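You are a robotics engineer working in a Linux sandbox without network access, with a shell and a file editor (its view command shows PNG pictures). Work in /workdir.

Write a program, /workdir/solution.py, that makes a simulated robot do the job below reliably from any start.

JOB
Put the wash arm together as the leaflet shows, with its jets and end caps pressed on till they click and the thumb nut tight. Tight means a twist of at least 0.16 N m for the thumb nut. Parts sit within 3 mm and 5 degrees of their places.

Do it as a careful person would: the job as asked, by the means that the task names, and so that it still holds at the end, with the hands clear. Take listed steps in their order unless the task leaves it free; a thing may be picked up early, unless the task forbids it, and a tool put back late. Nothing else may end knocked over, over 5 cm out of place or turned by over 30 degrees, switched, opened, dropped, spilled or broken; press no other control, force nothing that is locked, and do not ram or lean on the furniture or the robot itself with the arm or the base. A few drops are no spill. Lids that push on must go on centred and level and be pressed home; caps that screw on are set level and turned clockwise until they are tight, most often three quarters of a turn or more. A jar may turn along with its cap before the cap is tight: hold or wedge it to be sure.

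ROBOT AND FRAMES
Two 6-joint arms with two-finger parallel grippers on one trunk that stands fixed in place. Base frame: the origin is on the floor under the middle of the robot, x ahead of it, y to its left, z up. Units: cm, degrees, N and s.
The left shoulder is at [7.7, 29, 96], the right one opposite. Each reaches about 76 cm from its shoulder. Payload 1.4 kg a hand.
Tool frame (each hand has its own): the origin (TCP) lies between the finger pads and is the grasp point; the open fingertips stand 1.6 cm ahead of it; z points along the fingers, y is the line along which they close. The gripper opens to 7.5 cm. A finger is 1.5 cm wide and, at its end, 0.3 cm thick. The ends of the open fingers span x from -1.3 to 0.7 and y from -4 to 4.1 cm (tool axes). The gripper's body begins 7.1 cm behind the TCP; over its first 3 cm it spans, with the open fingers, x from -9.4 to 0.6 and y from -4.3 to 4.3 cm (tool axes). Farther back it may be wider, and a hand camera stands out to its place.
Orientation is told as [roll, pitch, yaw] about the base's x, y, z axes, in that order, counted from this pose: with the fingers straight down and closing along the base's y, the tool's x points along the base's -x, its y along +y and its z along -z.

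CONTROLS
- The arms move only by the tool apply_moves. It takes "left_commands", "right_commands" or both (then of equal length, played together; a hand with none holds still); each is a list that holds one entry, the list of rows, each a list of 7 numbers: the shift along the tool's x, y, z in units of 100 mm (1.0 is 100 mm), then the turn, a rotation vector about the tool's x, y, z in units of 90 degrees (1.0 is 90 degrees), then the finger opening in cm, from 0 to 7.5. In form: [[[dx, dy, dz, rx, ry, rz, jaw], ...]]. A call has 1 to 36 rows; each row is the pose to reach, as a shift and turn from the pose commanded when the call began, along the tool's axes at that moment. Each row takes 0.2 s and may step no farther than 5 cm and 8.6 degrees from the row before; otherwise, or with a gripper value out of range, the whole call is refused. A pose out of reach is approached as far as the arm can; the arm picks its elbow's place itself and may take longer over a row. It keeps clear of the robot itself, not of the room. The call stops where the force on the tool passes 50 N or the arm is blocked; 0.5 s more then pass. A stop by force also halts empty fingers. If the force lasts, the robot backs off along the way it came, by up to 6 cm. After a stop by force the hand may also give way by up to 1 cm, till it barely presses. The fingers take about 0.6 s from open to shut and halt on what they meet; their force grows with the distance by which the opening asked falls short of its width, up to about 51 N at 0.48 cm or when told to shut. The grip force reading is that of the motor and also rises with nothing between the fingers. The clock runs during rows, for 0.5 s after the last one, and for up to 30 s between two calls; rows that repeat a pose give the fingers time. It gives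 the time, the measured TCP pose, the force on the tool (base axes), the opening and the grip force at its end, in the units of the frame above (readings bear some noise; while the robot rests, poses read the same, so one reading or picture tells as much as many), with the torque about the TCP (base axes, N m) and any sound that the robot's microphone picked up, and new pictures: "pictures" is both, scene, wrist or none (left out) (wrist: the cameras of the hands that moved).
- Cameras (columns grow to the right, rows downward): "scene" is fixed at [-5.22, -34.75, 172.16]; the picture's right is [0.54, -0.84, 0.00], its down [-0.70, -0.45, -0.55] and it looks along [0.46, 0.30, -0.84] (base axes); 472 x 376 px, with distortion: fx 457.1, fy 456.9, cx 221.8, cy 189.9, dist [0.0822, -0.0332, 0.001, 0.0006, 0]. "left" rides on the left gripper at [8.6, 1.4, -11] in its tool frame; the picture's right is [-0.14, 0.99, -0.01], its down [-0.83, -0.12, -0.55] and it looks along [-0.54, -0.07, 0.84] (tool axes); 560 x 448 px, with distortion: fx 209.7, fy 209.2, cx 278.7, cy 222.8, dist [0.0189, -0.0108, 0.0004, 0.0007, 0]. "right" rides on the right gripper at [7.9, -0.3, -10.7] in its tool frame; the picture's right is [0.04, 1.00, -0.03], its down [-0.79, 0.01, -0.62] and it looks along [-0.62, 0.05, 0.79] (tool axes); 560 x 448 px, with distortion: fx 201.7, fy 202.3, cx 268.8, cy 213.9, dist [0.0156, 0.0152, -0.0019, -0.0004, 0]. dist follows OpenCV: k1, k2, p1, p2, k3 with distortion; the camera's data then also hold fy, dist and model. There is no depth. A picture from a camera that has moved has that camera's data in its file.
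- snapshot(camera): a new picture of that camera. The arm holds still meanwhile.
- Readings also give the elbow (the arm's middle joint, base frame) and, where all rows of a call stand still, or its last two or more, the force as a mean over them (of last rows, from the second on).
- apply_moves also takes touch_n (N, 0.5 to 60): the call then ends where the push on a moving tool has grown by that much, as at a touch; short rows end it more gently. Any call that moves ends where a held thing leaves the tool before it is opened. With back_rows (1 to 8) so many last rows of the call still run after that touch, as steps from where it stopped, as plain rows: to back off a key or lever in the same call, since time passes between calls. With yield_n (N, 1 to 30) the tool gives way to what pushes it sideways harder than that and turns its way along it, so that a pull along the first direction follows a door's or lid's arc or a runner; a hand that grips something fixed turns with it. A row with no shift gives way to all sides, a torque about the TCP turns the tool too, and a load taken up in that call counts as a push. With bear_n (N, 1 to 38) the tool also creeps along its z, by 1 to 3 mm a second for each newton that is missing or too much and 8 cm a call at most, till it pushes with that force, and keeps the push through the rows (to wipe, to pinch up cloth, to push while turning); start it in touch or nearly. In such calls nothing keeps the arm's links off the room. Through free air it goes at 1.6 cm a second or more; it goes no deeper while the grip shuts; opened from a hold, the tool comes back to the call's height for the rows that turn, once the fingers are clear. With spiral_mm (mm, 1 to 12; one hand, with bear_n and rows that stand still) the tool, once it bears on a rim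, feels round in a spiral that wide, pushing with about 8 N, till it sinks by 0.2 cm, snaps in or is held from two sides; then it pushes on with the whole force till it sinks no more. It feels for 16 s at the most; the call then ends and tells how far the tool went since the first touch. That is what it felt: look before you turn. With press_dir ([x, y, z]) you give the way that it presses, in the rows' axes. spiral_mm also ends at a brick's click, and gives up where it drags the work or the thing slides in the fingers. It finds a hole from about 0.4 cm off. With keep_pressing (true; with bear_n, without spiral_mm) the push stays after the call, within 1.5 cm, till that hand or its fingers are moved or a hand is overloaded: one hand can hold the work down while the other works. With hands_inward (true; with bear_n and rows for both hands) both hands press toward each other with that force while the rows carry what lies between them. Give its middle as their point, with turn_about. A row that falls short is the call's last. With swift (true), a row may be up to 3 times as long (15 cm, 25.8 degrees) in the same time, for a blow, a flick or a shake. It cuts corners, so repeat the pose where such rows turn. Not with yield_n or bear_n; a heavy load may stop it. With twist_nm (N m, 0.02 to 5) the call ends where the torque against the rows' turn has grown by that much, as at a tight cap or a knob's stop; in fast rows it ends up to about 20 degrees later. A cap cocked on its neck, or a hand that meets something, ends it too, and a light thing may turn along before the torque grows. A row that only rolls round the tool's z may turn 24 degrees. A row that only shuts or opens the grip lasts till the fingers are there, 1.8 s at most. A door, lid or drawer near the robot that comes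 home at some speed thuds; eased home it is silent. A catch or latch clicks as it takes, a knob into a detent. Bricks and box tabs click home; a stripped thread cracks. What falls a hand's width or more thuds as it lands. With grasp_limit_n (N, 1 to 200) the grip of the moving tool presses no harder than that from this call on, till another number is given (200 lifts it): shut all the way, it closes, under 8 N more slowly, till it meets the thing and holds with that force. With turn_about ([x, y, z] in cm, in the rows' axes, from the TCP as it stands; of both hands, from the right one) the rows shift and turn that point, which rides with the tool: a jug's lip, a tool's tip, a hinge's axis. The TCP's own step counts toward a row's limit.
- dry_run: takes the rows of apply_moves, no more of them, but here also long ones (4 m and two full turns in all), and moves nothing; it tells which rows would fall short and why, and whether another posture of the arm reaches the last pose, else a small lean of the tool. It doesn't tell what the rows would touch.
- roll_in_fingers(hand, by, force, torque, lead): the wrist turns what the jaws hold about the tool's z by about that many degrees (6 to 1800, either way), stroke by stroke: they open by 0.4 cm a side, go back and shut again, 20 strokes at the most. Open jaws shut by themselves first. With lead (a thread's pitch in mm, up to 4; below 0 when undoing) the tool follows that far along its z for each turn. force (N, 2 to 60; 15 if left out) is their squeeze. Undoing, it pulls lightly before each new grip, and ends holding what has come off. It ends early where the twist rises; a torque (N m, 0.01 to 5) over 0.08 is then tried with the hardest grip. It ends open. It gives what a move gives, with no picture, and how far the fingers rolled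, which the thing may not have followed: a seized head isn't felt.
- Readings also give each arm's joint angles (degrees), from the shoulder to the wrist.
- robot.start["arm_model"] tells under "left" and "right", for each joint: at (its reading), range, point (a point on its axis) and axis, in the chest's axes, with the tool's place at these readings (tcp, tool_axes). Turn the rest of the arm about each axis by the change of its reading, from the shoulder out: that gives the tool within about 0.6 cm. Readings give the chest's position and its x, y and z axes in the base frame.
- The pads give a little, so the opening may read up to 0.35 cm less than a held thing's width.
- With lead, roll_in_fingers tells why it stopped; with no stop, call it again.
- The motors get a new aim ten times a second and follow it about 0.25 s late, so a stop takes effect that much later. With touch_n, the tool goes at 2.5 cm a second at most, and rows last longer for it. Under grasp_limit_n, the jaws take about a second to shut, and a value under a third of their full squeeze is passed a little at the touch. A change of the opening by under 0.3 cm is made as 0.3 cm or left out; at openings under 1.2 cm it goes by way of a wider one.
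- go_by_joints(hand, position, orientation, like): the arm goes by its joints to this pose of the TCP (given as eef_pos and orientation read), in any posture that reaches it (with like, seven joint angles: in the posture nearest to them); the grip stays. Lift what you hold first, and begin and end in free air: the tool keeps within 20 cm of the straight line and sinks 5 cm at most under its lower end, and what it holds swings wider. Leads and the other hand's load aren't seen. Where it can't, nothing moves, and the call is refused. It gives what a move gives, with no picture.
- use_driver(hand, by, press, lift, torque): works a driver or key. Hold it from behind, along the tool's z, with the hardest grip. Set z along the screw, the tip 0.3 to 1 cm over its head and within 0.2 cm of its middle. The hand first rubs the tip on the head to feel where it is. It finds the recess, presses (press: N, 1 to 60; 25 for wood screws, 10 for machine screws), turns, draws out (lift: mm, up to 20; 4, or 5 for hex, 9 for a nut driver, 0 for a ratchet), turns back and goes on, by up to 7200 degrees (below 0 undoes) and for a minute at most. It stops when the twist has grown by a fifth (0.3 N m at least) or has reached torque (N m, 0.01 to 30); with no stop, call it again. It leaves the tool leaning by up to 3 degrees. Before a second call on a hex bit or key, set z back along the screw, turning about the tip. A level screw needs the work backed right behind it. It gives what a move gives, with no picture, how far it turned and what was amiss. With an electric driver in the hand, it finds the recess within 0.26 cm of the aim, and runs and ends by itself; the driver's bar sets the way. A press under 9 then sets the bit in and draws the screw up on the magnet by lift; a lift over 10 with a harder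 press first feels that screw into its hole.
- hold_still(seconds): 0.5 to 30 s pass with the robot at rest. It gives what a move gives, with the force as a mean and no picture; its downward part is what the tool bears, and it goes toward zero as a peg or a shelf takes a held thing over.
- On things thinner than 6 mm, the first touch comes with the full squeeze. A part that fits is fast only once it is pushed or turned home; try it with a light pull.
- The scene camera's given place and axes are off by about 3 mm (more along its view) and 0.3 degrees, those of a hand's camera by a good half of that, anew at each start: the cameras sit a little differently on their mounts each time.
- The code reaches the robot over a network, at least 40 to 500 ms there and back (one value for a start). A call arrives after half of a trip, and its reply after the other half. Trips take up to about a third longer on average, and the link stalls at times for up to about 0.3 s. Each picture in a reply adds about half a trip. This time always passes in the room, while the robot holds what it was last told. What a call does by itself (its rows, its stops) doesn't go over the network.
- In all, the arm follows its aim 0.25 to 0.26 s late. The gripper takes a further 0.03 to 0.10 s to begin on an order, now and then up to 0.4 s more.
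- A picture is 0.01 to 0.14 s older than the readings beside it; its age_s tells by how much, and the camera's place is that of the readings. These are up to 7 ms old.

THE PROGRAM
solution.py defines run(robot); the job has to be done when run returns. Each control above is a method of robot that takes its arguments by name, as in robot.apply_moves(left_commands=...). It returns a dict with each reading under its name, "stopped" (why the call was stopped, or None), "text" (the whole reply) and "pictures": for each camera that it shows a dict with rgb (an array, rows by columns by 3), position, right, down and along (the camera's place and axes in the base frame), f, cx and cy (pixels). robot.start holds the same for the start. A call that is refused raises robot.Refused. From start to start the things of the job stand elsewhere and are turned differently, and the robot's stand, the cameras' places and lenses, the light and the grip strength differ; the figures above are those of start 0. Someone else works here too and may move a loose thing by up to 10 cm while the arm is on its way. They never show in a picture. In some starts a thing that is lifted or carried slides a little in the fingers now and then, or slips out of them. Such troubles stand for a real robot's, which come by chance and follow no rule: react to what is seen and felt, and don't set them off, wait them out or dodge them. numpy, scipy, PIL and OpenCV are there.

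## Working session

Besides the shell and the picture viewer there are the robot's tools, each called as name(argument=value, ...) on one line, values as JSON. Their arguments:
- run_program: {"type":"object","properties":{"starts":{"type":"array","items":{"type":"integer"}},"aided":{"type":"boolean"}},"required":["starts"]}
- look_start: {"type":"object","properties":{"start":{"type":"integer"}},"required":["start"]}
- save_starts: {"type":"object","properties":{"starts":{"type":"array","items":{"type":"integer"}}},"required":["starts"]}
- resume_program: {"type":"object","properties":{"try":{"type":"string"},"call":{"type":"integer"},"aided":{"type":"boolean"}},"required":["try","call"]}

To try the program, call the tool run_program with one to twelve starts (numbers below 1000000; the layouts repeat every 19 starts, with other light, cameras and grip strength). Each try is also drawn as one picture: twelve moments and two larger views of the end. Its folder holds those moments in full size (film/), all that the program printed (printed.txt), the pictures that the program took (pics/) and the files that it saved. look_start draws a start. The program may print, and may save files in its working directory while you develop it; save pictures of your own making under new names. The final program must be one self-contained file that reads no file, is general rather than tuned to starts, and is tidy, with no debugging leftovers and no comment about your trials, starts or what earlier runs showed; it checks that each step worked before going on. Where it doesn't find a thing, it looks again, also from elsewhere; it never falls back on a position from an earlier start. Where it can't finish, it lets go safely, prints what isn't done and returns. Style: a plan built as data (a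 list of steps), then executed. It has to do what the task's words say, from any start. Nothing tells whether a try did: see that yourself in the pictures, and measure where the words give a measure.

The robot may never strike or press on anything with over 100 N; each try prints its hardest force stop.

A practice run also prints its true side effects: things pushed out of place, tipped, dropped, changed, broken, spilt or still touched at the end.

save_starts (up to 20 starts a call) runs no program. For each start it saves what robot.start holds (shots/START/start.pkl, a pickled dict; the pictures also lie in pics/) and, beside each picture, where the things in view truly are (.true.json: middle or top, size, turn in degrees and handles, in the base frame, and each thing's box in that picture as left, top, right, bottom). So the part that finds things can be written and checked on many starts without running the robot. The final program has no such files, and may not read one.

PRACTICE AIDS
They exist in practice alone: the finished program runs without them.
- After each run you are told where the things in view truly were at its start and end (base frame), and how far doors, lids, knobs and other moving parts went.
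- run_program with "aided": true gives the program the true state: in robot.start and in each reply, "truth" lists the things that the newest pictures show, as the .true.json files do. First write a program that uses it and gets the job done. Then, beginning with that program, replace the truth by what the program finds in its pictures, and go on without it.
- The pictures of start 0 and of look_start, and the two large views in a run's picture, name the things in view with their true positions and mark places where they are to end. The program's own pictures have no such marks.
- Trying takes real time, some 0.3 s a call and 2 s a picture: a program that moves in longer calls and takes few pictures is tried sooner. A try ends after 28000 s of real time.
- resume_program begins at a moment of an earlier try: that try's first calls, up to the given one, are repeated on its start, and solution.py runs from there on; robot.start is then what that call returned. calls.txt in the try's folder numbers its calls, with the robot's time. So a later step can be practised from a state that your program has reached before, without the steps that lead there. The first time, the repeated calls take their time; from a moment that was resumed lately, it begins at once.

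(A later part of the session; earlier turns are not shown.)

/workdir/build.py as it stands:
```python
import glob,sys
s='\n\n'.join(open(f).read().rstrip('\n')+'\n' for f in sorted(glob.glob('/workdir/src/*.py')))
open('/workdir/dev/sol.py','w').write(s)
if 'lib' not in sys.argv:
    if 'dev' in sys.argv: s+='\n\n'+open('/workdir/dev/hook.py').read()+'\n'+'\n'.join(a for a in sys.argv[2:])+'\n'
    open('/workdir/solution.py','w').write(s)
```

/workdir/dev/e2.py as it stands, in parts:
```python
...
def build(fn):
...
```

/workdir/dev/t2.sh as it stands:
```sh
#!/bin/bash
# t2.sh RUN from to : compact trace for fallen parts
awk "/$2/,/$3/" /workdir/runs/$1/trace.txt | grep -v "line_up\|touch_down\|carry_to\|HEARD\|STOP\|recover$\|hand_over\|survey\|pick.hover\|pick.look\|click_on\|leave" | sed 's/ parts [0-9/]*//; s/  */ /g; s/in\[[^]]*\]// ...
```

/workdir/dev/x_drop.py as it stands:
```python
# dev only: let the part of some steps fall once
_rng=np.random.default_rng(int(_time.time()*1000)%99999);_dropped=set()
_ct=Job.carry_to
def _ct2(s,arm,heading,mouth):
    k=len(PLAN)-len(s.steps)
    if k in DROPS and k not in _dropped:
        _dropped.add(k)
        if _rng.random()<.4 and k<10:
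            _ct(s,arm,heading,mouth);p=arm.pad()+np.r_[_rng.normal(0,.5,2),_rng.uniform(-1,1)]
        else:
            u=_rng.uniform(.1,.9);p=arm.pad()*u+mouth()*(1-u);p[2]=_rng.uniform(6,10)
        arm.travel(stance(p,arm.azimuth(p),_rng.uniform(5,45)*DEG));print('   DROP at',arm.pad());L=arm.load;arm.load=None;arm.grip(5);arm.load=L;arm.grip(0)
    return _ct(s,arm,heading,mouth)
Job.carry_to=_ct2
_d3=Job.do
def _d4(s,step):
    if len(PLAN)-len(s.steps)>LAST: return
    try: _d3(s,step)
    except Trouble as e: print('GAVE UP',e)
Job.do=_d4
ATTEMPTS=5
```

```bash
cd /workdir && python3 build.py dev "DROPS=[1,4,6,7,8,9,10,11,12,14];LAST=14" "$(cat dev/x_drop.py | sed 's/ATTEMPTS=5/ATTEMPTS=6/')"
```

```text
(no output)
```

run_program(starts=[22,27,41,43], aided=true)

```text
start 22: the program ran to its end; ended at 2973 s after 1156 calls; force stops 0; side effects: wa collar on the floor; picture: runs/026_start22/film.png
truly, at the start (base frame, cm): wash arm middle [47.0, 23.6, 77.6], turned -90.0 degrees; bearing sleeve middle [30.9, 46.3, 74.9], turned -137.0 degrees; rinse arm middle [35.3, 56.4, 74.8], turned 104.0 degrees; thrust ring middle [46.9, -0.3, 74.5], turned 170.0 degrees; wash jet middle [41.8, -1.1, 74.8], turned -156.0 degrees; wash jet middle [42.5, -16.0, 74.8], turned -40.0 degrees; wash jet middle [47.4, -10.4, 74.8], turned -151.0 degrees; wash jet middle [52.0, -1.5, 74.8], turned -131.0 degrees; wash jet middle [51.6, -7.9, 74.8], turned -21.0 degrees; wash jet middle [55.7, -11.6, 74.8], turned -3.0 degrees; wide jet middle [44.1, -7.4, 74.8], turned 54.0 degrees; wide jet middle [60.9, -12.9, 74.8], turned 20.0 degrees; end cap middle [42.1, 49.9, 74.7], turned -90.0 degrees; end cap middle [60.5, -7.3, 74.7], turned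 97.0 degrees; thumb nut middle [46.2, 54.5, 74.7], turned -33.0 degrees; jet tray middle [51.2, -7.5, 74.2], turned -83.0 degrees
truly, at the end (base frame, cm): wash arm middle [46.5, 23.8, 77.6], turned -90.0 degrees; bearing sleeve middle [36.5, 51.6, 75.1], turned 165.0 degrees; rinse arm middle [42.5, 37.5, 76.0], turned -102.0 degrees; thrust ring middle [21.1, 53.3, 0.1], turned 99.0 degrees; wash jet middle [46.5, 28.3, 76.0], turned -115.0 degrees; wash jet middle [46.5, 19.3, 76.0], turned 26.0 degrees; wash jet middle [46.5, 33.1, 76.0], turned -78.0 degrees; wash jet middle [46.5, 30.7, 76.0], turned -30.0 degrees; wash jet middle [46.5, 16.9, 76.0], turned -51.0 degrees; wash jet middle [46.5, 14.5, 76.0], turned 66.0 degrees; wide jet middle [44.0, 36.2, 74.3], turned 88.0 degrees; wide jet middle [46.5, 12.1, 76.0], turned -61.0 degrees; end cap middle [46.5, 38.3, 76.0], turned -33.0 degrees; end cap middle [46.6, 9.3, 76.0], turned 140.0 degrees; thumb nut middle [46.2, 54.5, 74.7], turned -33.0 degrees; rinse arm tray middle [39.3, 53.2, 74.2], turned -61.0 degrees
wash jet: the wash jet slipped out of the fingers
wash jet: the wash jet slipped out of the fingers
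wash jet: the wash jet slipped out of the fingers
wide jet: the wide jet didn't stay on
wide jet: the wide jet isn't where it was
wide jet: the wide jet isn't where it was
wide jet: the fingers didn't close on the wide jet
wide jet: the wide jet isn't where it was
wide jet: the wide jet isn't where it was
GAVE UP
wide jet: the wide jet slipped out of the fingers
wide jet: the wide jet isn't where it was
end cap: the end cap slipped out of the fingers
end cap: the end cap slipped out of the fingers
bearing sleeve: the bearing sleeve slipped out of the fingers
bearing sleeve: no bearing sleeve was found within reach
bearing sleeve: no bearing sleeve was found within reach
bearing sleeve: no bearing sleeve was found within reach
bearing sleeve: no bearing sleeve was found within reach
bearing sleeve: no bearing sleeve was found within reach
GAVE UP
rinse arm: the rinse arm slipped out of the fingers
rinse arm: no rinse arm was found within reach
rinse arm: no rinse arm was found within reach
rinse arm: no rinse arm was found within reach
rinse arm: no rinse arm was found within reach
rinse arm: no rinse arm was found within reach
GAVE UP
thrust ring: the thrust ring slipped out of the fingers
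thrust ring: no thrust ring was found within reach
thrust ring: no thrust ring was found within reach
thrust ring: no thrust ring was found within reach
thrust ring: no thrust ring was found within reach
thrust ring: no thrust ring was found within reach
GAVE UP
                                                  ~^^^^^^^^^^
  File "solution.py", line 1829, in straighten
    world, rinse_arm = self.world, self.world.mounted(step.part)
                                   ~~~~~~~~~~~~~~~~~~^^^^^^^^^^^
  File "solution.py", line 727, in mounted
    return next(thing for thing in self.things if thing.name == name and thing.holder is self.wash_arm)
StopIteration

END calls 1156 pics 699 t 2973 real 3366 cpu 380

start 27: the program ran to its end; ended at 3146 s after 1039 calls; force stops 0; side effects: wa collar on the floor; picture: runs/026_start27/film.png
truly, at the start (base frame, cm): wash arm middle [56.5, 6.1, 78.0], turned -109.0 degrees; bearing sleeve middle [46.4, 34.5, 74.9], turned 31.0 degrees; rinse arm middle [58.2, 40.7, 74.8], turned 87.0 degrees; thrust ring middle [55.9, 31.0, 74.4], turned 71.0 degrees; wash jet middle [43.8, -17.3, 74.8], turned 109.0 degrees; wash jet middle [36.2, -27.1, 74.8], turned 84.0 degrees; wash jet middle [47.5, -29.0, 74.8], turned 23.0 degrees; wash jet middle [52.5, -22.1, 74.8], turned 17.0 degrees; wash jet middle [49.7, -26.6, 74.8], turned -62.0 degrees; wash jet middle [37.2, -21.4, 74.8], turned 133.0 degrees; wide jet middle [52.8, -34.5, 74.8], turned 44.0 degrees; wide jet middle [46.5, -24.6, 74.8], turned 23.0 degrees; end cap middle [48.3, -18.3, 74.7], turned -159.0 degrees; end cap middle [57.1, -29.3, 74.7], turned -146.0 degrees; thumb nut middle [64.0, 34.0, 74.7], turned -108.0 degrees; jet tray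 middle [48.2, -25.2, 74.1], turned -111.0 degrees
truly, at the end (base frame, cm): wash arm middle [56.4, 6.2, 78.0], turned -108.0 degrees; bearing sleeve middle [56.5, 6.2, 77.3], turned 129.0 degrees; rinse arm middle [56.5, 18.8, 76.9], turned 78.0 degrees; wash jet middle [53.1, -3.9, 76.3], turned 134.0 degrees; wash jet middle [58.0, 11.0, 76.3], turned 136.0 degrees; wash jet middle [54.9, 1.3, 76.3], turned 39.0 degrees; wash jet middle [58.9, 13.6, 76.3], turned 70.0 degrees; wash jet middle [54.0, -1.3, 76.3], turned -81.0 degrees; wash jet middle [59.7, 16.2, 76.3], turned 179.0 degrees; wide jet middle [52.3, -6.5, 76.3], turned -147.0 degrees; wide jet middle [60.6, 18.8, 76.3], turned -158.0 degrees; end cap middle [51.3, -9.5, 76.2], turned -68.0 degrees; end cap middle [61.6, 21.8, 76.2], turned -93.0 degrees; thumb nut middle [63.9, 34.0, 74.7], turned -108.0 degrees; jet tray middle [48.2, -25.2, 74.1], turned -111.0 degrees; rinse arm tray middle [57.6, 37.6, 74.1], turned -93.0 degrees
wash jet: the wash jet slipped out of the fingers
wash jet: the wash jet slipped out of the fingers
wide jet: the wide jet slipped out of the fingers
wide jet: the wide jet slipped out of the fingers
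end cap: the end cap slipped out of the fingers
end cap: no end cap was found within reach
end cap: no end cap was found within reach
end cap: no end cap was found within reach
end cap: the end cap slipped out of the fingers
end cap: the fingers didn't close on the end cap
bearing sleeve: the bearing sleeve slipped out of the fingers
rinse arm: the rinse arm slipped out of the fingers
rinse arm: no rinse arm was found within reach
rinse arm: no rinse arm was found within reach
rinse arm: no rinse arm was found within reach
rinse arm: no rinse arm was found within reach
rinse arm: no rinse arm was found within reach
GAVE UP
thrust ring: the thrust ring slipped out of the fingers
thrust ring: no thrust ring was found within reach
thrust ring: no thrust ring was found within reach
thrust ring: no thrust ring was found within reach
thrust ring: no thrust ring was found within reach
thrust ring: no thrust ring was found within reach
GAVE UP
                                                  ~^^^^^^^^^^
  File "solution.py", line 1829, in straighten
    world, rinse_arm = self.world, self.world.mounted(step.part)
                                   ~~~~~~~~~~~~~~~~~~^^^^^^^^^^^
  File "solution.py", line 727, in mounted
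    return next(thing for thing in self.things if thing.name == name and thing.holder is self.wash_arm)
StopIteration

END calls 1039 pics 609 t 3145 real 3557 cpu 394

start 41: the program ran to its end; ended at 2006 s after 787 calls; force stops 0; side effects: wa left was pushed out of place; wa right was pushed out of place; picture: runs/026_start41/film.png
truly, at the start (base frame, cm): wash arm middle [47.0, 23.6, 77.6], turned -90.0 degrees; bearing sleeve middle [30.9, 46.3, 74.9], turned -137.0 degrees; rinse arm middle [35.3, 56.4, 74.8], turned 104.0 degrees; thrust ring middle [46.9, -0.3, 74.5], turned 170.0 degrees; wash jet middle [41.8, -1.1, 74.8], turned -156.0 degrees; wash jet middle [42.5, -16.0, 74.8], turned -40.0 degrees; wash jet middle [47.4, -10.4, 74.8], turned -151.0 degrees; wash jet middle [52.0, -1.5, 74.8], turned -131.0 degrees; wash jet middle [51.6, -7.9, 74.8], turned -21.0 degrees; wash jet middle [55.7, -11.6, 74.8], turned -3.0 degrees; wide jet middle [44.1, -7.4, 74.8], turned 54.0 degrees; wide jet middle [60.9, -12.9, 74.8], turned 20.0 degrees; end cap middle [42.0, 49.9, 74.7], turned -90.0 degrees; end cap middle [60.5, -7.3, 74.7], turned 97.0 degrees; thumb nut middle [46.2, 54.5, 74.7], turned -33.0 degrees; jet tray middle [51.2, -7.5, 74.2], turned -83.0 degrees
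truly, at the end (base frame, cm): wash arm middle [33.3, -5.0, 77.6], turned -99.0 degrees; bearing sleeve middle [47.3, 1.5, 74.9], turned 152.0 degrees; rinse arm middle [42.2, 2.7, 75.6], turned 27.0 degrees; thrust ring middle [40.7, -4.2, 74.6], turned -175.0 degrees; wash jet middle [34.0, -0.6, 76.0], turned -127.0 degrees; wash jet middle [34.7, 4.1, 76.0], turned 26.0 degrees; wash jet middle [32.2, -11.8, 76.0], turned -73.0 degrees; wash jet middle [34.3, 1.8, 76.0], turned -39.0 degrees; wash jet middle [32.6, -9.4, 76.0], turned 36.0 degrees; wash jet middle [31.8, -14.2, 76.0], turned 55.0 degrees; wide jet middle [35.1, 6.5, 76.0], turned -70.0 degrees; wide jet middle [31.4, -16.6, 76.0], turned 120.0 degrees; end cap middle [34.9, 14.7, 74.3], turned -19.0 degrees; end cap middle [60.9, -13.1, 74.7], turned 112.0 degrees; thumb nut middle [46.8, -0.9, 74.7], turned -148.0 degrees; jet tray middle [52.0, -15.8, 74.2], turned -68.0 degrees
topped in row 8 (right hand): the arm was blocked (forearm on something outside); the commanded pose is now the measured one
end cap: stopped in row 13 (right hand): the arm was blocked (forearm on something outside); the commanded pose is now the measured one
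end cap: stopped in row 13 (right hand): the arm was blocked (forearm on something outside); the commanded pose is now the measured one
GAVE UP
bearing sleeve: stopped in row 11 (right hand): the arm was blocked (forearm on something outside); the commanded pose is now the measured one
bearing sleeve: stopped in row 13 (right hand): the arm was blocked (forearm on something outside); the commanded pose is now the measured one
bearing sleeve: stopped in row 13 (right hand): the arm was blocked (forearm on something outside); the commanded pose is now the measured one
bearing sleeve: stopped in row 8 (right hand): the arm was blocked (forearm on something outside); the commanded pose is now the measured one
bearing sleeve: the fingers didn't close on the bearing sleeve
bearing sleeve: the bearing sleeve isn't where it was
GAVE UP
rinse arm: the rinse arm isn't where it was
rinse arm: the rinse arm isn't where it was
rinse arm: the rinse arm slipped out of the fingers
rinse arm: the rinse arm isn't where it was
rinse arm: the rinse arm isn't where it was
rinse arm: the rinse arm isn't where it was
GAVE UP
thrust ring: the thrust ring slipped out of the fingers
thrust ring: stopped in row 13 (right hand): the arm was blocked; the commanded pose is now the measured one
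thrust ring: stopped in row 13 (right hand): the arm was blocked; the commanded pose is now the measured one
thrust ring: stopped in row 9 (right hand): the arm was blocked (forearm on something outside); the commanded pose is now the measured one
thrust ring: stopped in row 13 (right hand): the arm was blocked (forearm on something outside); the commanded pose is now the measured one
thrust ring: stopped in row 12 (right hand): the arm was blocked; the commanded pose is now the measured one
GAVE UP
                                                  ~^^^^^^^^^^
  File "solution.py", line 1829, in straighten
    world, rinse_arm = self.world, self.world.mounted(step.part)
                                   ~~~~~~~~~~~~~~~~~~^^^^^^^^^^^
  File "solution.py", line 727, in mounted
    return next(thing for thing in self.things if thing.name == name and thing.holder is self.wash_arm)
StopIteration

END calls 787 pics 384 t 2006 real 2382 cpu 290

start 43: the program ran to its end; ended at 2492 s after 906 calls; force stops 0; side effects: none; picture: runs/026_start43/film.png
truly, at the start (base frame, cm): wash arm middle [50.3, 18.0, 77.9], turned -63.0 degrees; bearing sleeve middle [50.7, -11.4, 74.8], turned -134.0 degrees; rinse arm middle [41.9, 50.5, 74.7], turned -98.0 degrees; thrust ring middle [62.6, -15.0, 74.3], turned 18.0 degrees; wash jet middle [41.7, -11.7, 74.6], turned 106.0 degrees; wash jet middle [42.3, -25.1, 74.6], turned -122.0 degrees; wash jet middle [43.4, -15.8, 74.6], turned 71.0 degrees; wash jet middle [53.8, -12.8, 74.6], turned 112.0 degrees; wash jet middle [54.9, -18.9, 74.6], turned 115.0 degrees; wash jet middle [60.4, -21.7, 74.6], turned 11.0 degrees; wide jet middle [50.2, -15.9, 74.6], turned 161.0 degrees; wide jet middle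 [55.6, -23.7, 74.6], turned -23.0 degrees; end cap middle [29.9, 45.1, 74.5], turned 81.0 degrees; end cap middle [42.1, 42.8, 74.5], turned -84.0 degrees; thumb nut middle [48.8, 43.1, 74.5], turned -19.0 degrees; jet tray middle [52.6, -17.4, 73.9], turned -91.0 degrees
truly, at the end (base frame, cm): 
wash jet: the wash jet slipped out of the fingers
wash jet: the wash jet slipped out of the fingers
wide jet: the wide jet slipped out of the fingers
wide jet: the wide jet slipped out of the fingers
end cap: the end cap slipped out of the fingers
end cap: the end cap slipped out of the fingers
bearing sleeve: the bearing sleeve slipped out of the fingers
bearing sleeve: no bearing sleeve was found within reach
bearing sleeve: no bearing sleeve was found within reach
bearing sleeve: no bearing sleeve was found within reach
bearing sleeve: no bearing sleeve was found within reach
bearing sleeve: no bearing sleeve was found within reach
GAVE UP
rinse arm: the rinse arm slipped out of the fingers
rinse arm: no rinse arm was found within reach
rinse arm: no rinse arm was found within reach
rinse arm: no rinse arm was found within reach
rinse arm: no rinse arm was found within reach
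rinse arm: no rinse arm was found within reach
GAVE UP
thrust ring: the thrust ring slipped out of the fingers
                                                  ~^^^^^^^^^^
  File "solution.py", line 1829, in straighten
    world, rinse_arm = self.world, self.world.mounted(step.part)
                                   ~~~~~~~~~~~~~~~~~~^^^^^^^^^^^
  File "solution.py", line 727, in mounted
    return next(thing for thing in self.things if thing.name == name and thing.holder is self.wash_arm)
StopIteration

END calls 906 pics 517 t 2492 real 2898 cpu 316
```

```bash
cd /workdir; ls; ls runs | tail -30; wc src/*; cat build.py; cat dev/tr.sh dev/t2.sh
```

```text
build.py
data
dev
leaf.py
pics
runs
shots
solution.py
src
src_bak5
src_bak6
src_bak7
start0
v
021_start10
021_start12
021_start13
021_start15
021_start16
021_start17
021_start18
021_start4
021_start5
021_start6
021_start7
021_start9
022_start5
023_start12
023_start20
023_start21
023_start22
023_start27
023_start30
023_start33
023_start38
024_start39
024_start40
025_start12
025_start30
026_start22
026_start27
026_start41
026_start43
999_rp
   157    723   5294 src/1_head.py
   129    663   5850 src/2_filter.py
   282   1943  15751 src/3_view.py
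    91    589   4991 src/4_model.py
   403   2293  20530 src/5_world.py
   228   1358  11862 src/6_arm.py
    59    481   3336 src/7_plan.py
   672   3559  32626 src/8_job.py
  2021  11609 100240 total
import glob,sys
s='\n\n'.join(open(f).read().rstrip('\n')+'\n' for f in sorted(glob.glob('/workdir/src/*.py')))
open('/workdir/dev/sol.py','w').write(s)
if 'lib' not in sys.argv:
    if 'dev' in sys.argv: s+='\n\n'+open('/workdir/dev/hook.py').read()+'\n'+'\n'.join(a for a in sys.argv[2:])+'\n'
    open('/workdir/solution.py','w').write(s)
#!/bin/bash
# tr.sh RUN from to : compact trace
awk "/$2/,/$3/" /workdir/runs/$1/trace.txt | sed 's/ parts [0-9/]*//; s/  */ /g; s/in\[[^]]*\]//; s/\[ /[/g' | cut -c1-${4:-170}
#!/bin/bash
# t2.sh RUN from to : compact trace for fallen parts
awk "/$2/,/$3/" /workdir/runs/$1/trace.txt | grep -v "line_up\|touch_down\|carry_to\|HEARD\|STOP\|recover$\|hand_over\|survey\|pick.hover\|pick.look\|click_on\|leave" | sed 's/ parts [0-9/]*//; s/  */ /g; s/in\[[^]]*\]//; s/rel\[[^]]*\]//; s/TRUE\[[^]]*\]//; s/\[ /[/g; s/ w[0-9.]* wash/ /; s/TILT [a-z]* [a-z]* /T/g; s/, /,/g; s/look_closely.travel/close/; s/\.travel//; s/ c[0-9]* / /; s/pad//; s/\(\.[0-9]\)[0-9]/\1/g' | cut -c1-${4:-150}
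```

```bash
cd /workdir; cat src/1_head.py src/7_plan.py src/6_arm.py
```

```text
"""Puts the wash arm together as its leaflet shows.

One Kalman filter holds the places of all things and the errors of both arms, and
every hand picture refines it. PLAN lists the leaflet's steps; each is carried out
and checked before the next. Lengths are in cm and angles in radians unless a name
says otherwise. The table frame is the base frame moved up to the table top.
"""
import itertools
from collections import Counter
from contextlib import suppress
from dataclasses import dataclass, field, replace

import cv2
import numpy as np
from scipy.spatial import cKDTree
from scipy.spatial.transform import Rotation

DEG = np.pi / 180
UP = np.array([0.0, 0.0, 1.0])


@dataclass(frozen=True)
class Shape:
    """A round thing at its nominal size, and the colour of its upper face."""
    profile: tuple                  # (radius, height) from the foot up
    bore: float = 0.0               # radius of the hole seen from above
    socket: float = 0.0             # radius of the hole seen from below, if that is another
    flat: bool = False              # measured by its upper face, not by its outline
    hue: tuple = None               # middle and spread, in degrees
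    grey: tuple = None              # least and greatest brightness against the table's

    @property
    def radius(self):
        return max(radius for radius, _ in self.profile)

    @property
    def height(self):
        return self.profile[-1][1]

    @property
    def centre(self):
        """The height of the point that pictures measure."""
        return self.height if self.flat else self.height / 2

    @property
    def steel(self):
        return not (self.hue or self.grey)


def drum(radius, height, bevel=0.05):
    return (radius - bevel, 0), (radius, bevel), (radius, height - bevel), (radius - bevel, height)


JET = ((0.75, 0), (0.8, 0.05), (0.8, 1.2), (0.5, 1.7))
SHAPES = {
    "wash jet": Shape(JET, socket=0.46, hue=(222, 22)),
    "wide jet": Shape(JET, socket=0.46, hue=(2, 24)),
    "end cap": Shape(drum(1.15, 1.5, 0.15), socket=0.76, grey=(0, 0.65)),
    "bearing sleeve": Shape(drum(1.2, 2.0), 0.65, flat=True, grey=(0.6, 9)),
    "rinse arm": Shape(drum(1.6, 1.5), 0.65, flat=True, grey=(0, 1)),
    "thrust ring": Shape(drum(1.25, 1.1), 0.65, hue=(128, 28)),
    "thumb nut": Shape(drum(1.5, 1.6), 0.42, flat=True, hue=(45, 18)),
    "nipple": Shape(drum(0.35, 0.8), 0.2, flat=True),
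    "spigot": Shape(drum(0.65, 0.8), 0.4, flat=True),
    "nozzle": Shape(((0.42, 0), (0.17, 0.35))),
}

# The wash arm and the rinse arm at nominal size: places along them, and heights.
NIPPLES = (-12.6, -10.0, -7.4, -4.8, 4.8, 7.4, 10.0, 12.6)
SPIGOTS = (-15.6, 15.6)
NOZZLES = (-12.0, -8.4, -4.8, 4.8, 8.4, 12.0)
DECK, NIPPLE_TOP, HUB_TOP, SHAFT_TOP, SPINDLE_TOP = 1.8, 2.6, 2.4, 7.0, 8.6
NOZZLE_FOOT = 1.5
TUBE = 0.63, 0.35, NOZZLE_FOOT      # of the rinse arm: half width, bottom, top
PITCH = 0.125
TRAY_FLOOR = 0.4
FOOTPRINTS = {"wash arm": (15.6, 2.6), "rinse arm": (12.0, 1.2)}    # half length, half width
BODIES = {      # upright cylinders that stand for them: place along, top, radius
    "wash arm": [(at, DECK, 2.4 - abs(at) / 20) for at in range(-16, 17, 2)]
    + [(0, HUB_TOP, 2.8), (0, SPINDLE_TOP, 0.6)],
    "rinse arm": [(at, NOZZLE_FOOT, 0.8) for at in np.linspace(-12.4, 12.4, 25)],
}
ROWS = {
    "wash arm": [("nipple", at, DECK) for at in NIPPLES]
    + [("spigot", at, DECK) for at in SPIGOTS],
    "rinse arm": [("rinse arm", 0.0, 0.0)] + [("nozzle", at, NOZZLE_FOOT) for at in NOZZLES],
}

# A finger in tool axes, from tip to root: z, least x, greatest x, thickness.
FINGER = np.array([[1.6, -0.5, 0.55, 0.25], [-1.4, -3.2, 0.7, 0.65],
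                   [-5.4, -7.0, 0.7, 2.35], [-6.6, -8.0, 0.7, 2.35]])


class Trouble(Exception):
    """A step did not go as planned."""


class Halt(Trouble):
    """A move ended early."""


# ---------------------------------------------------------------- geometry

def turn(vector):
    return cv2.Rodrigues(np.asarray(vector, float))[0]


def turn_vector(matrix):
    return Rotation.from_matrix(matrix).as_rotvec()


def pose(rotation=np.eye(3), position=(0, 0, 0)):
    matrix = np.eye(4)
    matrix[:3, :3], matrix[:3, 3] = rotation, position
    return matrix


def inverse(matrix):
    return pose(matrix[:3, :3].T, -matrix[:3, 3] @ matrix[:3, :3])


def apply(matrix, points):
    return np.asarray(points) @ matrix[:3, :3].T + matrix[:3, 3]


def shifted(matrix, shift):
    return pose(matrix[:3, :3], matrix[:3, 3] + shift)


def difference(goal, start):
    """The shift and the turn, in fixed axes, that lead from one pose to another."""
    return np.r_[goal[:3, 3] - start[:3, 3], turn_vector(goal[:3, :3] @ start[:3, :3].T)]


def direction(angle):
    return np.array([np.cos(angle), np.sin(angle), 0.0])


def bearing(vector):
    return np.arctan2(vector[1], vector[0])


def heading_of(tool):
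    return bearing(tool[:3, 1]) - np.pi / 2


def wrap(angle, period=2 * np.pi):
    return (angle + period / 2) % period - period / 2


def length(vectors):
    return np.linalg.norm(vectors, axis=-1)


CIRCLE = np.array([direction(a) for a in np.arange(48) * np.pi / 24])
ATTITUDES = np.vstack([UP, -UP, CIRCLE])        # the ways that a loose part's top may point
FINGERS_DOWN = np.diag([-1.0, 1.0, -1.0])
# ---------------------------------------------------------------- choosing a grasp

GRASP_HEIGHTS = {"wash jet": 0.9, "wide jet": 0.9, "end cap": 0.95, "bearing sleeve": 1.3,
                 "rinse arm": 0.95, "thrust ring": 0.8, "thumb nut": 1.2}
JAW_ROOM = 1.4                      # how much wider than a part the fingers open
LEANS = np.array([14, 18, 22, 26, 31, 37, 43]) * DEG
TIPPING = np.array([41, -35]) * DEG  # going from either lean to the other tips a held part on its next face
STAND = 20.0                        # how far ahead a low hand has to stay of the robot's stand


@dataclass(frozen=True, order=True)
class Approach:
    """A way for a hand to stand at a place, and how awkward it is."""
    cost: float
    heading: float = 0.0


def gripper_points(arm, opening):
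    """Points all over the fingers, the gripper's body, the wrist and the camera, in tool axes."""
    points = [arm.mount()[:3, 3] + corner for corner in itertools.product((-2.4, -0.8, 0.8, 2.4), repeat=3)]
    points += itertools.product(np.linspace(-9.4, 0.6, 6), np.linspace(-4.3, 4.3, 6), [-7.1])
    points += itertools.product((-7.4, -1.4), (-3, 3), (-13, -19, -25))
    for z in (1.6, 1.2, 0.7, 0.1, -0.6, -1.4, -2.4, -3.4, -4.4, -5.4):
        back, front, thickness = (np.interp(-z, -FINGER[:, 0], column) for column in FINGER.T[1:])
        points += [(x, side * (opening / 2 + y), z) for x in np.linspace(back, front, 7)
                   for y in (0, thickness + 0.1) for side in (-1, 1)]
    return np.array(points)


def crowding(points, posts):
    """A cost that grows as points come near the things that stand on the table."""
    beside = length(points[:, None, :2] - posts[:, :2]) - posts[:, 3]
    room = np.maximum(beside, points[:, 2:] - posts[:, 2]).min(0)
    return np.square(np.maximum(0.45 + 0.05 * posts[:, 2] - room, 0) / 0.5).sum()


def approach(arm, point, lean, opening, posts, headings=None, facing=None):
    """The least awkward way for an arm to bring its pads to a point at a given lean."""
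    azimuth, best = arm.azimuth(point), Approach(np.inf)
    body = gripper_points(arm, opening)
    posts = posts[(length(posts[:, :2] - point[:2]) < 20 + posts[:, 3]) & (posts[:, 2] > point[2] - 0.7)]
    options = []
    for heading in azimuth + np.arange(-75, 76, 15) * DEG if headings is None else headings:
        aside = wrap(heading - azimuth)
        wrist = point - direction(heading) * 25.5 * np.sin(lean - 10 * DEG)
        if 17 < length((wrist - arm.links.base)[:2]) < 55 and abs(aside) < 110 * DEG:
            tool = stance(point, heading, lean)
            hand, camera = apply(tool, body), (tool @ arm.mount())[:3, 3]
            cost = (aside / (65 * DEG)) ** 2 + crowding(hand, posts)
            cost += 2 * max(STAND - hand[:, 0].min(), 0) ** 2 + 1.5 * max(5.5 - camera[2], 0) ** 2
            cost += 0 if facing is None else 2.5 * np.sin(heading - facing) ** 4
            options.append(Approach(cost, heading))
    for option in sorted(options):
        if option.cost < best.cost:
            joints = arm.posture(stance(point, option.heading, lean), least_bend=35)
            if joints is not None:
                stretch = max(60 * DEG - arm.links.bend(joints), 0) / (16 * DEG)
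                best = min(best, Approach(option.cost + stretch ** 2, option.heading))
    return best
# ---------------------------------------------------------------- moving an arm

PAD = np.array([0.0, 0.0, 1.15])    # where things are held, in tool axes
FINGERTIP = np.array([0.45, 0.0, 1.6])   # the lowest point of the shut, leaning fingers
HEADROOM = 3.6                      # of the pads over what they pass on their way


def stance(point, heading, lean):
    """The tool pose with the pads at a point and the fingers leaning toward a heading."""
    rotation = turn(UP * heading) @ turn([0, -lean, 0]) @ FINGERS_DOWN
    return pose(rotation, point - rotation @ PAD)


class Arm:
    """Moves one arm to poses in the table frame, against its joints' friction."""
    STIFFNESS = np.array([80.0, 80, 80, 10, 10, 10])                # N m / rad
    FRICTION = np.array([0.4, 1.1, 0.8, 0.6, 0.6, 0.6]) * DEG       # how far a joint trails

    def __init__(self, robot, side, world):
        self.robot, self.side, self.world = robot, side, world
        self.links = Linkage(side, robot.start, world.state)
        self.commanded, self.joints = self.links.read(robot.start)
        picture = robot.start["pictures"][side]
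        axes = Rotation.from_matrix(np.c_[picture["right"], picture["down"], picture["along"]])
        self.bracket = inverse(self.links.forward(self.joints)[0]) @ pose(axes.as_matrix(), picture["position"])
        self.width = self.jaw = min(robot.start[f"{side}_width"], 7.5)
        self.aim, self.droop, self.trail = self.joints, np.zeros(6), [self.joints]
        self.reply, self.in_step, self.snapped = robot.start, False, False
        self.load = self.other = None

    def tool(self):
        return self.links.true(self.joints)[0]

    def pad(self):
        return apply(self.tool(), PAD)

    def mount(self):
        error = self.world.state[self.side, "mount"]
        return self.bracket @ pose(turn(error[3:]), error[:3])

    def azimuth(self, point):
        return bearing(point - self.links.base)

    def posture(self, goal, least_bend=31, yielding=False):
        """Joint angles for a pose, or None; a yielding arm stops short of its joints' limits."""
        azimuth = self.azimuth(goal[:3, 3])
        roll = wrap(heading_of(goal) - azimuth)
        joints = self.links.solve(goal, np.array([-azimuth, 0.7, 1.4, 0.8, 1.57, roll]))
        if joints is None or self.links.bend(joints) < least_bend * DEG:
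            return None
        within = np.clip(joints, *(self.links.limits + np.radians([4, -4])).T)
        return within if np.abs(within - joints).max() <= yielding * 25 * DEG else None

    def nearest(self, goal):
        """Joint angles for a pose, drawn in toward the shoulder as far as need be."""
        inward = -direction(self.azimuth(goal[:3, 3]))
        for pull in np.arange(0, 25, 0.7):
            joints = self.posture(shifted(goal, inward * pull), yielding=True)
            if joints is not None:
                return joints
        raise Trouble(f"the {self.side} hand can't reach a place")

    def call(self, control, **arguments):
        try:
            return getattr(self.robot, control)(**arguments)
        except self.robot.Refused as refusal:
            raise Halt(f"a move was refused: {refusal}") from None

    def note(self, reply):
        before, self.joints = self.joints, self.links.read(reply)[1]
        self.reply, self.width = reply, reply[f"{self.side}_width"]
        self.snapped |= any(word in str(reply.get("heard")) for word in ("snap", "click"))
        self.links.moved(self.joints - before)
        halted = reply["stopped"] or "out of reach" in reply["text"]
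        if halted:
            self.lose_step(reply)
        if reply["stopped"]:
            self.other.lose_step(reply)
        if self.load and (self.width < 0.6 or "left the tool" in str(reply["stopped"])):
            part = self.load
            self.world.lose(part)
            raise Trouble(f"the {part.name} slipped out of the fingers")
        if halted:
            raise Halt(reply["stopped"] or f"the {self.side} hand fell short")

    def lose_step(self, reply):
        """Notes that the robot has made the measured pose the commanded one."""
        self.commanded, self.joints = self.links.read(reply)
        self.aim, self.in_step = self.joints, False

    def twist(self):
        """How hard the work resists a clockwise turn, in N m, the joints' friction included."""
        return self.reply[f"{self.side}_moment"][2]

    def play(self, postures, look=False, **options):
        """Goes through a list of joint angles; with look, gives the view at their end."""
        poses, self.trail = [self.commanded], [self.aim, *postures]
        for joints in postures:
            last, step = poses[-1], difference(self.links.forward(joints)[0], poses[-1])
            count = int(max(length(step[:3]) / 3.5, length(step[3:]) / (7.5 * DEG))) + 1
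            poses += [pose(turn(step[3:] * k / count) @ last[:3, :3], last[:3, 3] + step[:3] * k / count)
                      for k in range(1, count + 1)]
        for first in range(1, len(poses), 36):
            part = poses[first:first + 36]
            steps = [inverse(self.commanded) @ goal for goal in part]
            rows = [np.r_[step[:3, 3] / 10, turn_vector(step[:3, :3]) / (90 * DEG), self.jaw].tolist()
                    for step in steps]
            pictures = "wrist" if look and part[-1] is poses[-1] else "none"
            reply = self.call("apply_moves", **{f"{self.side}_commands": [rows]}, pictures=pictures, **options)
            self.commanded, self.aim = part[-1], postures[-1]
            self.note(reply)
        return self.world.look(self, self.reply["pictures"][self.side]) if look else None

    def back_off(self):
        """Goes a little way back along the last move."""
        reached = np.argmin(length(np.array(self.trail) - self.joints))
        self.play(self.trail[reached::-1][:4])

    def grip(self, opening, **options):
        self.jaw = float(np.clip(opening, 0, 7.5))
        self.play([self.aim] * 4, **options)

    def jump(self, goal):
        """Goes to a pose by the joints, which also tells anew what pose is commanded."""
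        self.aim = self.nearest(goal)
        tool = self.links.forward(self.aim)[0]
        angles = Rotation.from_matrix(tool[:3, :3] @ FINGERS_DOWN).as_euler("xyz", degrees=True)
        reply = self.call("go_by_joints", hand=self.side, position=tool[:3, 3].tolist(), orientation=angles.tolist())
        self.commanded, self.in_step = tool, True
        self.note(reply)

    def shaken(self, postures, strength=1.0):
        """The postures with a small tremble that keeps the joints from sticking."""
        swing = (-1.0) ** np.arange(1, len(postures) + 1) * strength
        return list(np.array(postures) + np.outer(swing, self.FRICTION * [1, 1, -1, 1, 1, 1]))

    def settle(self, goal, look=True, rows=3):
        """Goes to a nearby pose and lets the tremble die away there."""
        joints = self.nearest(goal) - self.droop
        way = [self.aim + (joints - self.aim) * min(k / rows, 1) for k in range(1, rows + 12)]
        return self.play(self.shaken(way, np.minimum(np.arange(len(way))[::-1] / 6, 1.7)), look)

    def hover(self, goal):
        """Settles at a pose in free air, and learns how far the joints droop there."""
        view = self.settle(goal)
        self.droop += 0.3 * np.clip(self.joints - self.aim - self.droop, -self.FRICTION, self.FRICTION)
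        return view

    def rise(self, height, look=False):
        """Goes straight up by a height, slowly at first."""
        start = self.tool()
        lifts = [lift for lift in (0.2, 0.5, 0.9, 1.4, 2.0, 2.8, 3.8, 5.0, 6.5) if lift < height]
        way = self.shaken([self.nearest(shifted(start, UP * lift)) for lift in lifts])
        return self.play(way + [self.nearest(shifted(start, UP * height))] * (1 + look), look)

    def travel(self, goal, look=False):
        """Goes over everything to a pose, swinging sideways at the nearer of the two ends."""
        if not self.in_step:
            self.play([self.nearest(self.overhead(self.tool(), 6))])
            with suppress(Halt):
                self.jump(self.tool())
        start = self.tool()
        corners = [apply(start, PAD), apply(goal, PAD)]
        near, far = sorted(corners, key=lambda corner: corner[0])
        if far[0] > near[0] + 3 and abs(far[1] - near[1]) > 8:
            corners.insert(1, np.r_[max(near[0], min(far[0], 38)), far[1:]])
        run = np.r_[0, np.cumsum(length(np.diff(corners, axis=0)) + 1e-6)]
        spin = difference(goal, start)[3:]
        way = []
        for share in np.linspace(0, 1, int(run[-1] / 3) + 2):
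            rotation = turn(spin * share) @ start[:3, :3]
            point = [np.interp(share * run[-1], run, axis) for axis in np.transpose(corners)]
            way.append(self.overhead(pose(rotation, point - rotation @ PAD)))
        return self.play([self.nearest(step) for step in way + [goal] * (1 + look)], look)

    def overhead(self, tool, extra=0.0):
        """A pose, raised if need be to clear whatever stands near it."""
        posts, pad = self.world.posts(), apply(tool, PAD)
        width = 5 + 13 * bool(self.load and self.load.name in BODIES)
        tops = posts[:, 2] - np.maximum(length(posts[:, :2] - pad[:2]) - posts[:, 3] - width, 0)
        return shifted(tool, UP * max(max(tops.max(), 2.4) + HEADROOM + extra - pad[2], 0))

    def look(self):
        return self.world.look(self, self.robot.snapshot(camera=self.side)["pictures"][self.side])

    def nudge(self, point, shift):
        """Moves a point that rides with the tool a little sideways, by the wrist alone."""
        tool, jacobian = self.links.true(self.joints)
        slopes = (jacobian[:3] + np.cross(jacobian[3:].T, point - tool[:3, 3]).T)[:2, 3:5]
        change = np.linalg.solve(slopes, shift[:2])
        aim, pulse = self.aim.copy(), np.zeros(6)
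        aim[3:5], pulse[3:5] = self.joints[3:5] + change, np.clip(2 * change, -0.4 * DEG, 0.4 * DEG)
        self.play([aim + pulse, aim])

    def swing(self, point):
        """How a point that rides with the tool moves as the shoulder alone turns."""
        tool, jacobian = self.links.true(self.joints)
        return jacobian[:3, 1] + np.cross(jacobian[3:, 1], point - tool[:3, 3])

    def loaded(self, joints, force, twist=0.0):
        """What to command for the tool to bear down, and twist clockwise, at these joint angles."""
        jacobian = self.links.true(joints)[1]
        return joints - (jacobian[2] * force / 100 + jacobian[5] * twist) / self.STIFFNESS

    def lower(self, point, depth):
        """Brings a point that rides with the tool down by the shoulder alone."""
        angle = depth / -self.swing(point)[2] + 0.7 * self.FRICTION[1]
        last = self.aim.copy()
        last[1] = self.joints[1] - self.droop[1] + angle
        self.play([self.aim + (last - self.aim) * share for share in (0.3, 0.5, 0.65, 0.8, 0.9, 1)])

    def bear(self, force, twist=0.0, look=False):
        """Presses straight down with a force and a clockwise twist, which are brought on evenly."""
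        last = self.loaded(self.joints - self.droop, force, twist)
        return self.play([self.aim + (last - self.aim) * k / 6 for k in range(1, 7)], look)

    def wind(self, pivot, angle, force):
        """Turns the tool clockwise round an upright line while it bears down."""
        start, count = self.tool(), int(abs(angle) / (5 * DEG)) + 2
        spins = [turn(-UP * part) for part in np.linspace(0, angle, count)]
        way = [self.nearest(pose(spin, pivot - spin @ pivot) @ start) for spin in spins]
        self.play([self.loaded(joints - self.droop, force) for joints in way])

    def release(self, opening):
        """Eases off any force, then opens the fingers."""
        for _ in range(2):
            self.bear(0)
        self.grip(opening)
```

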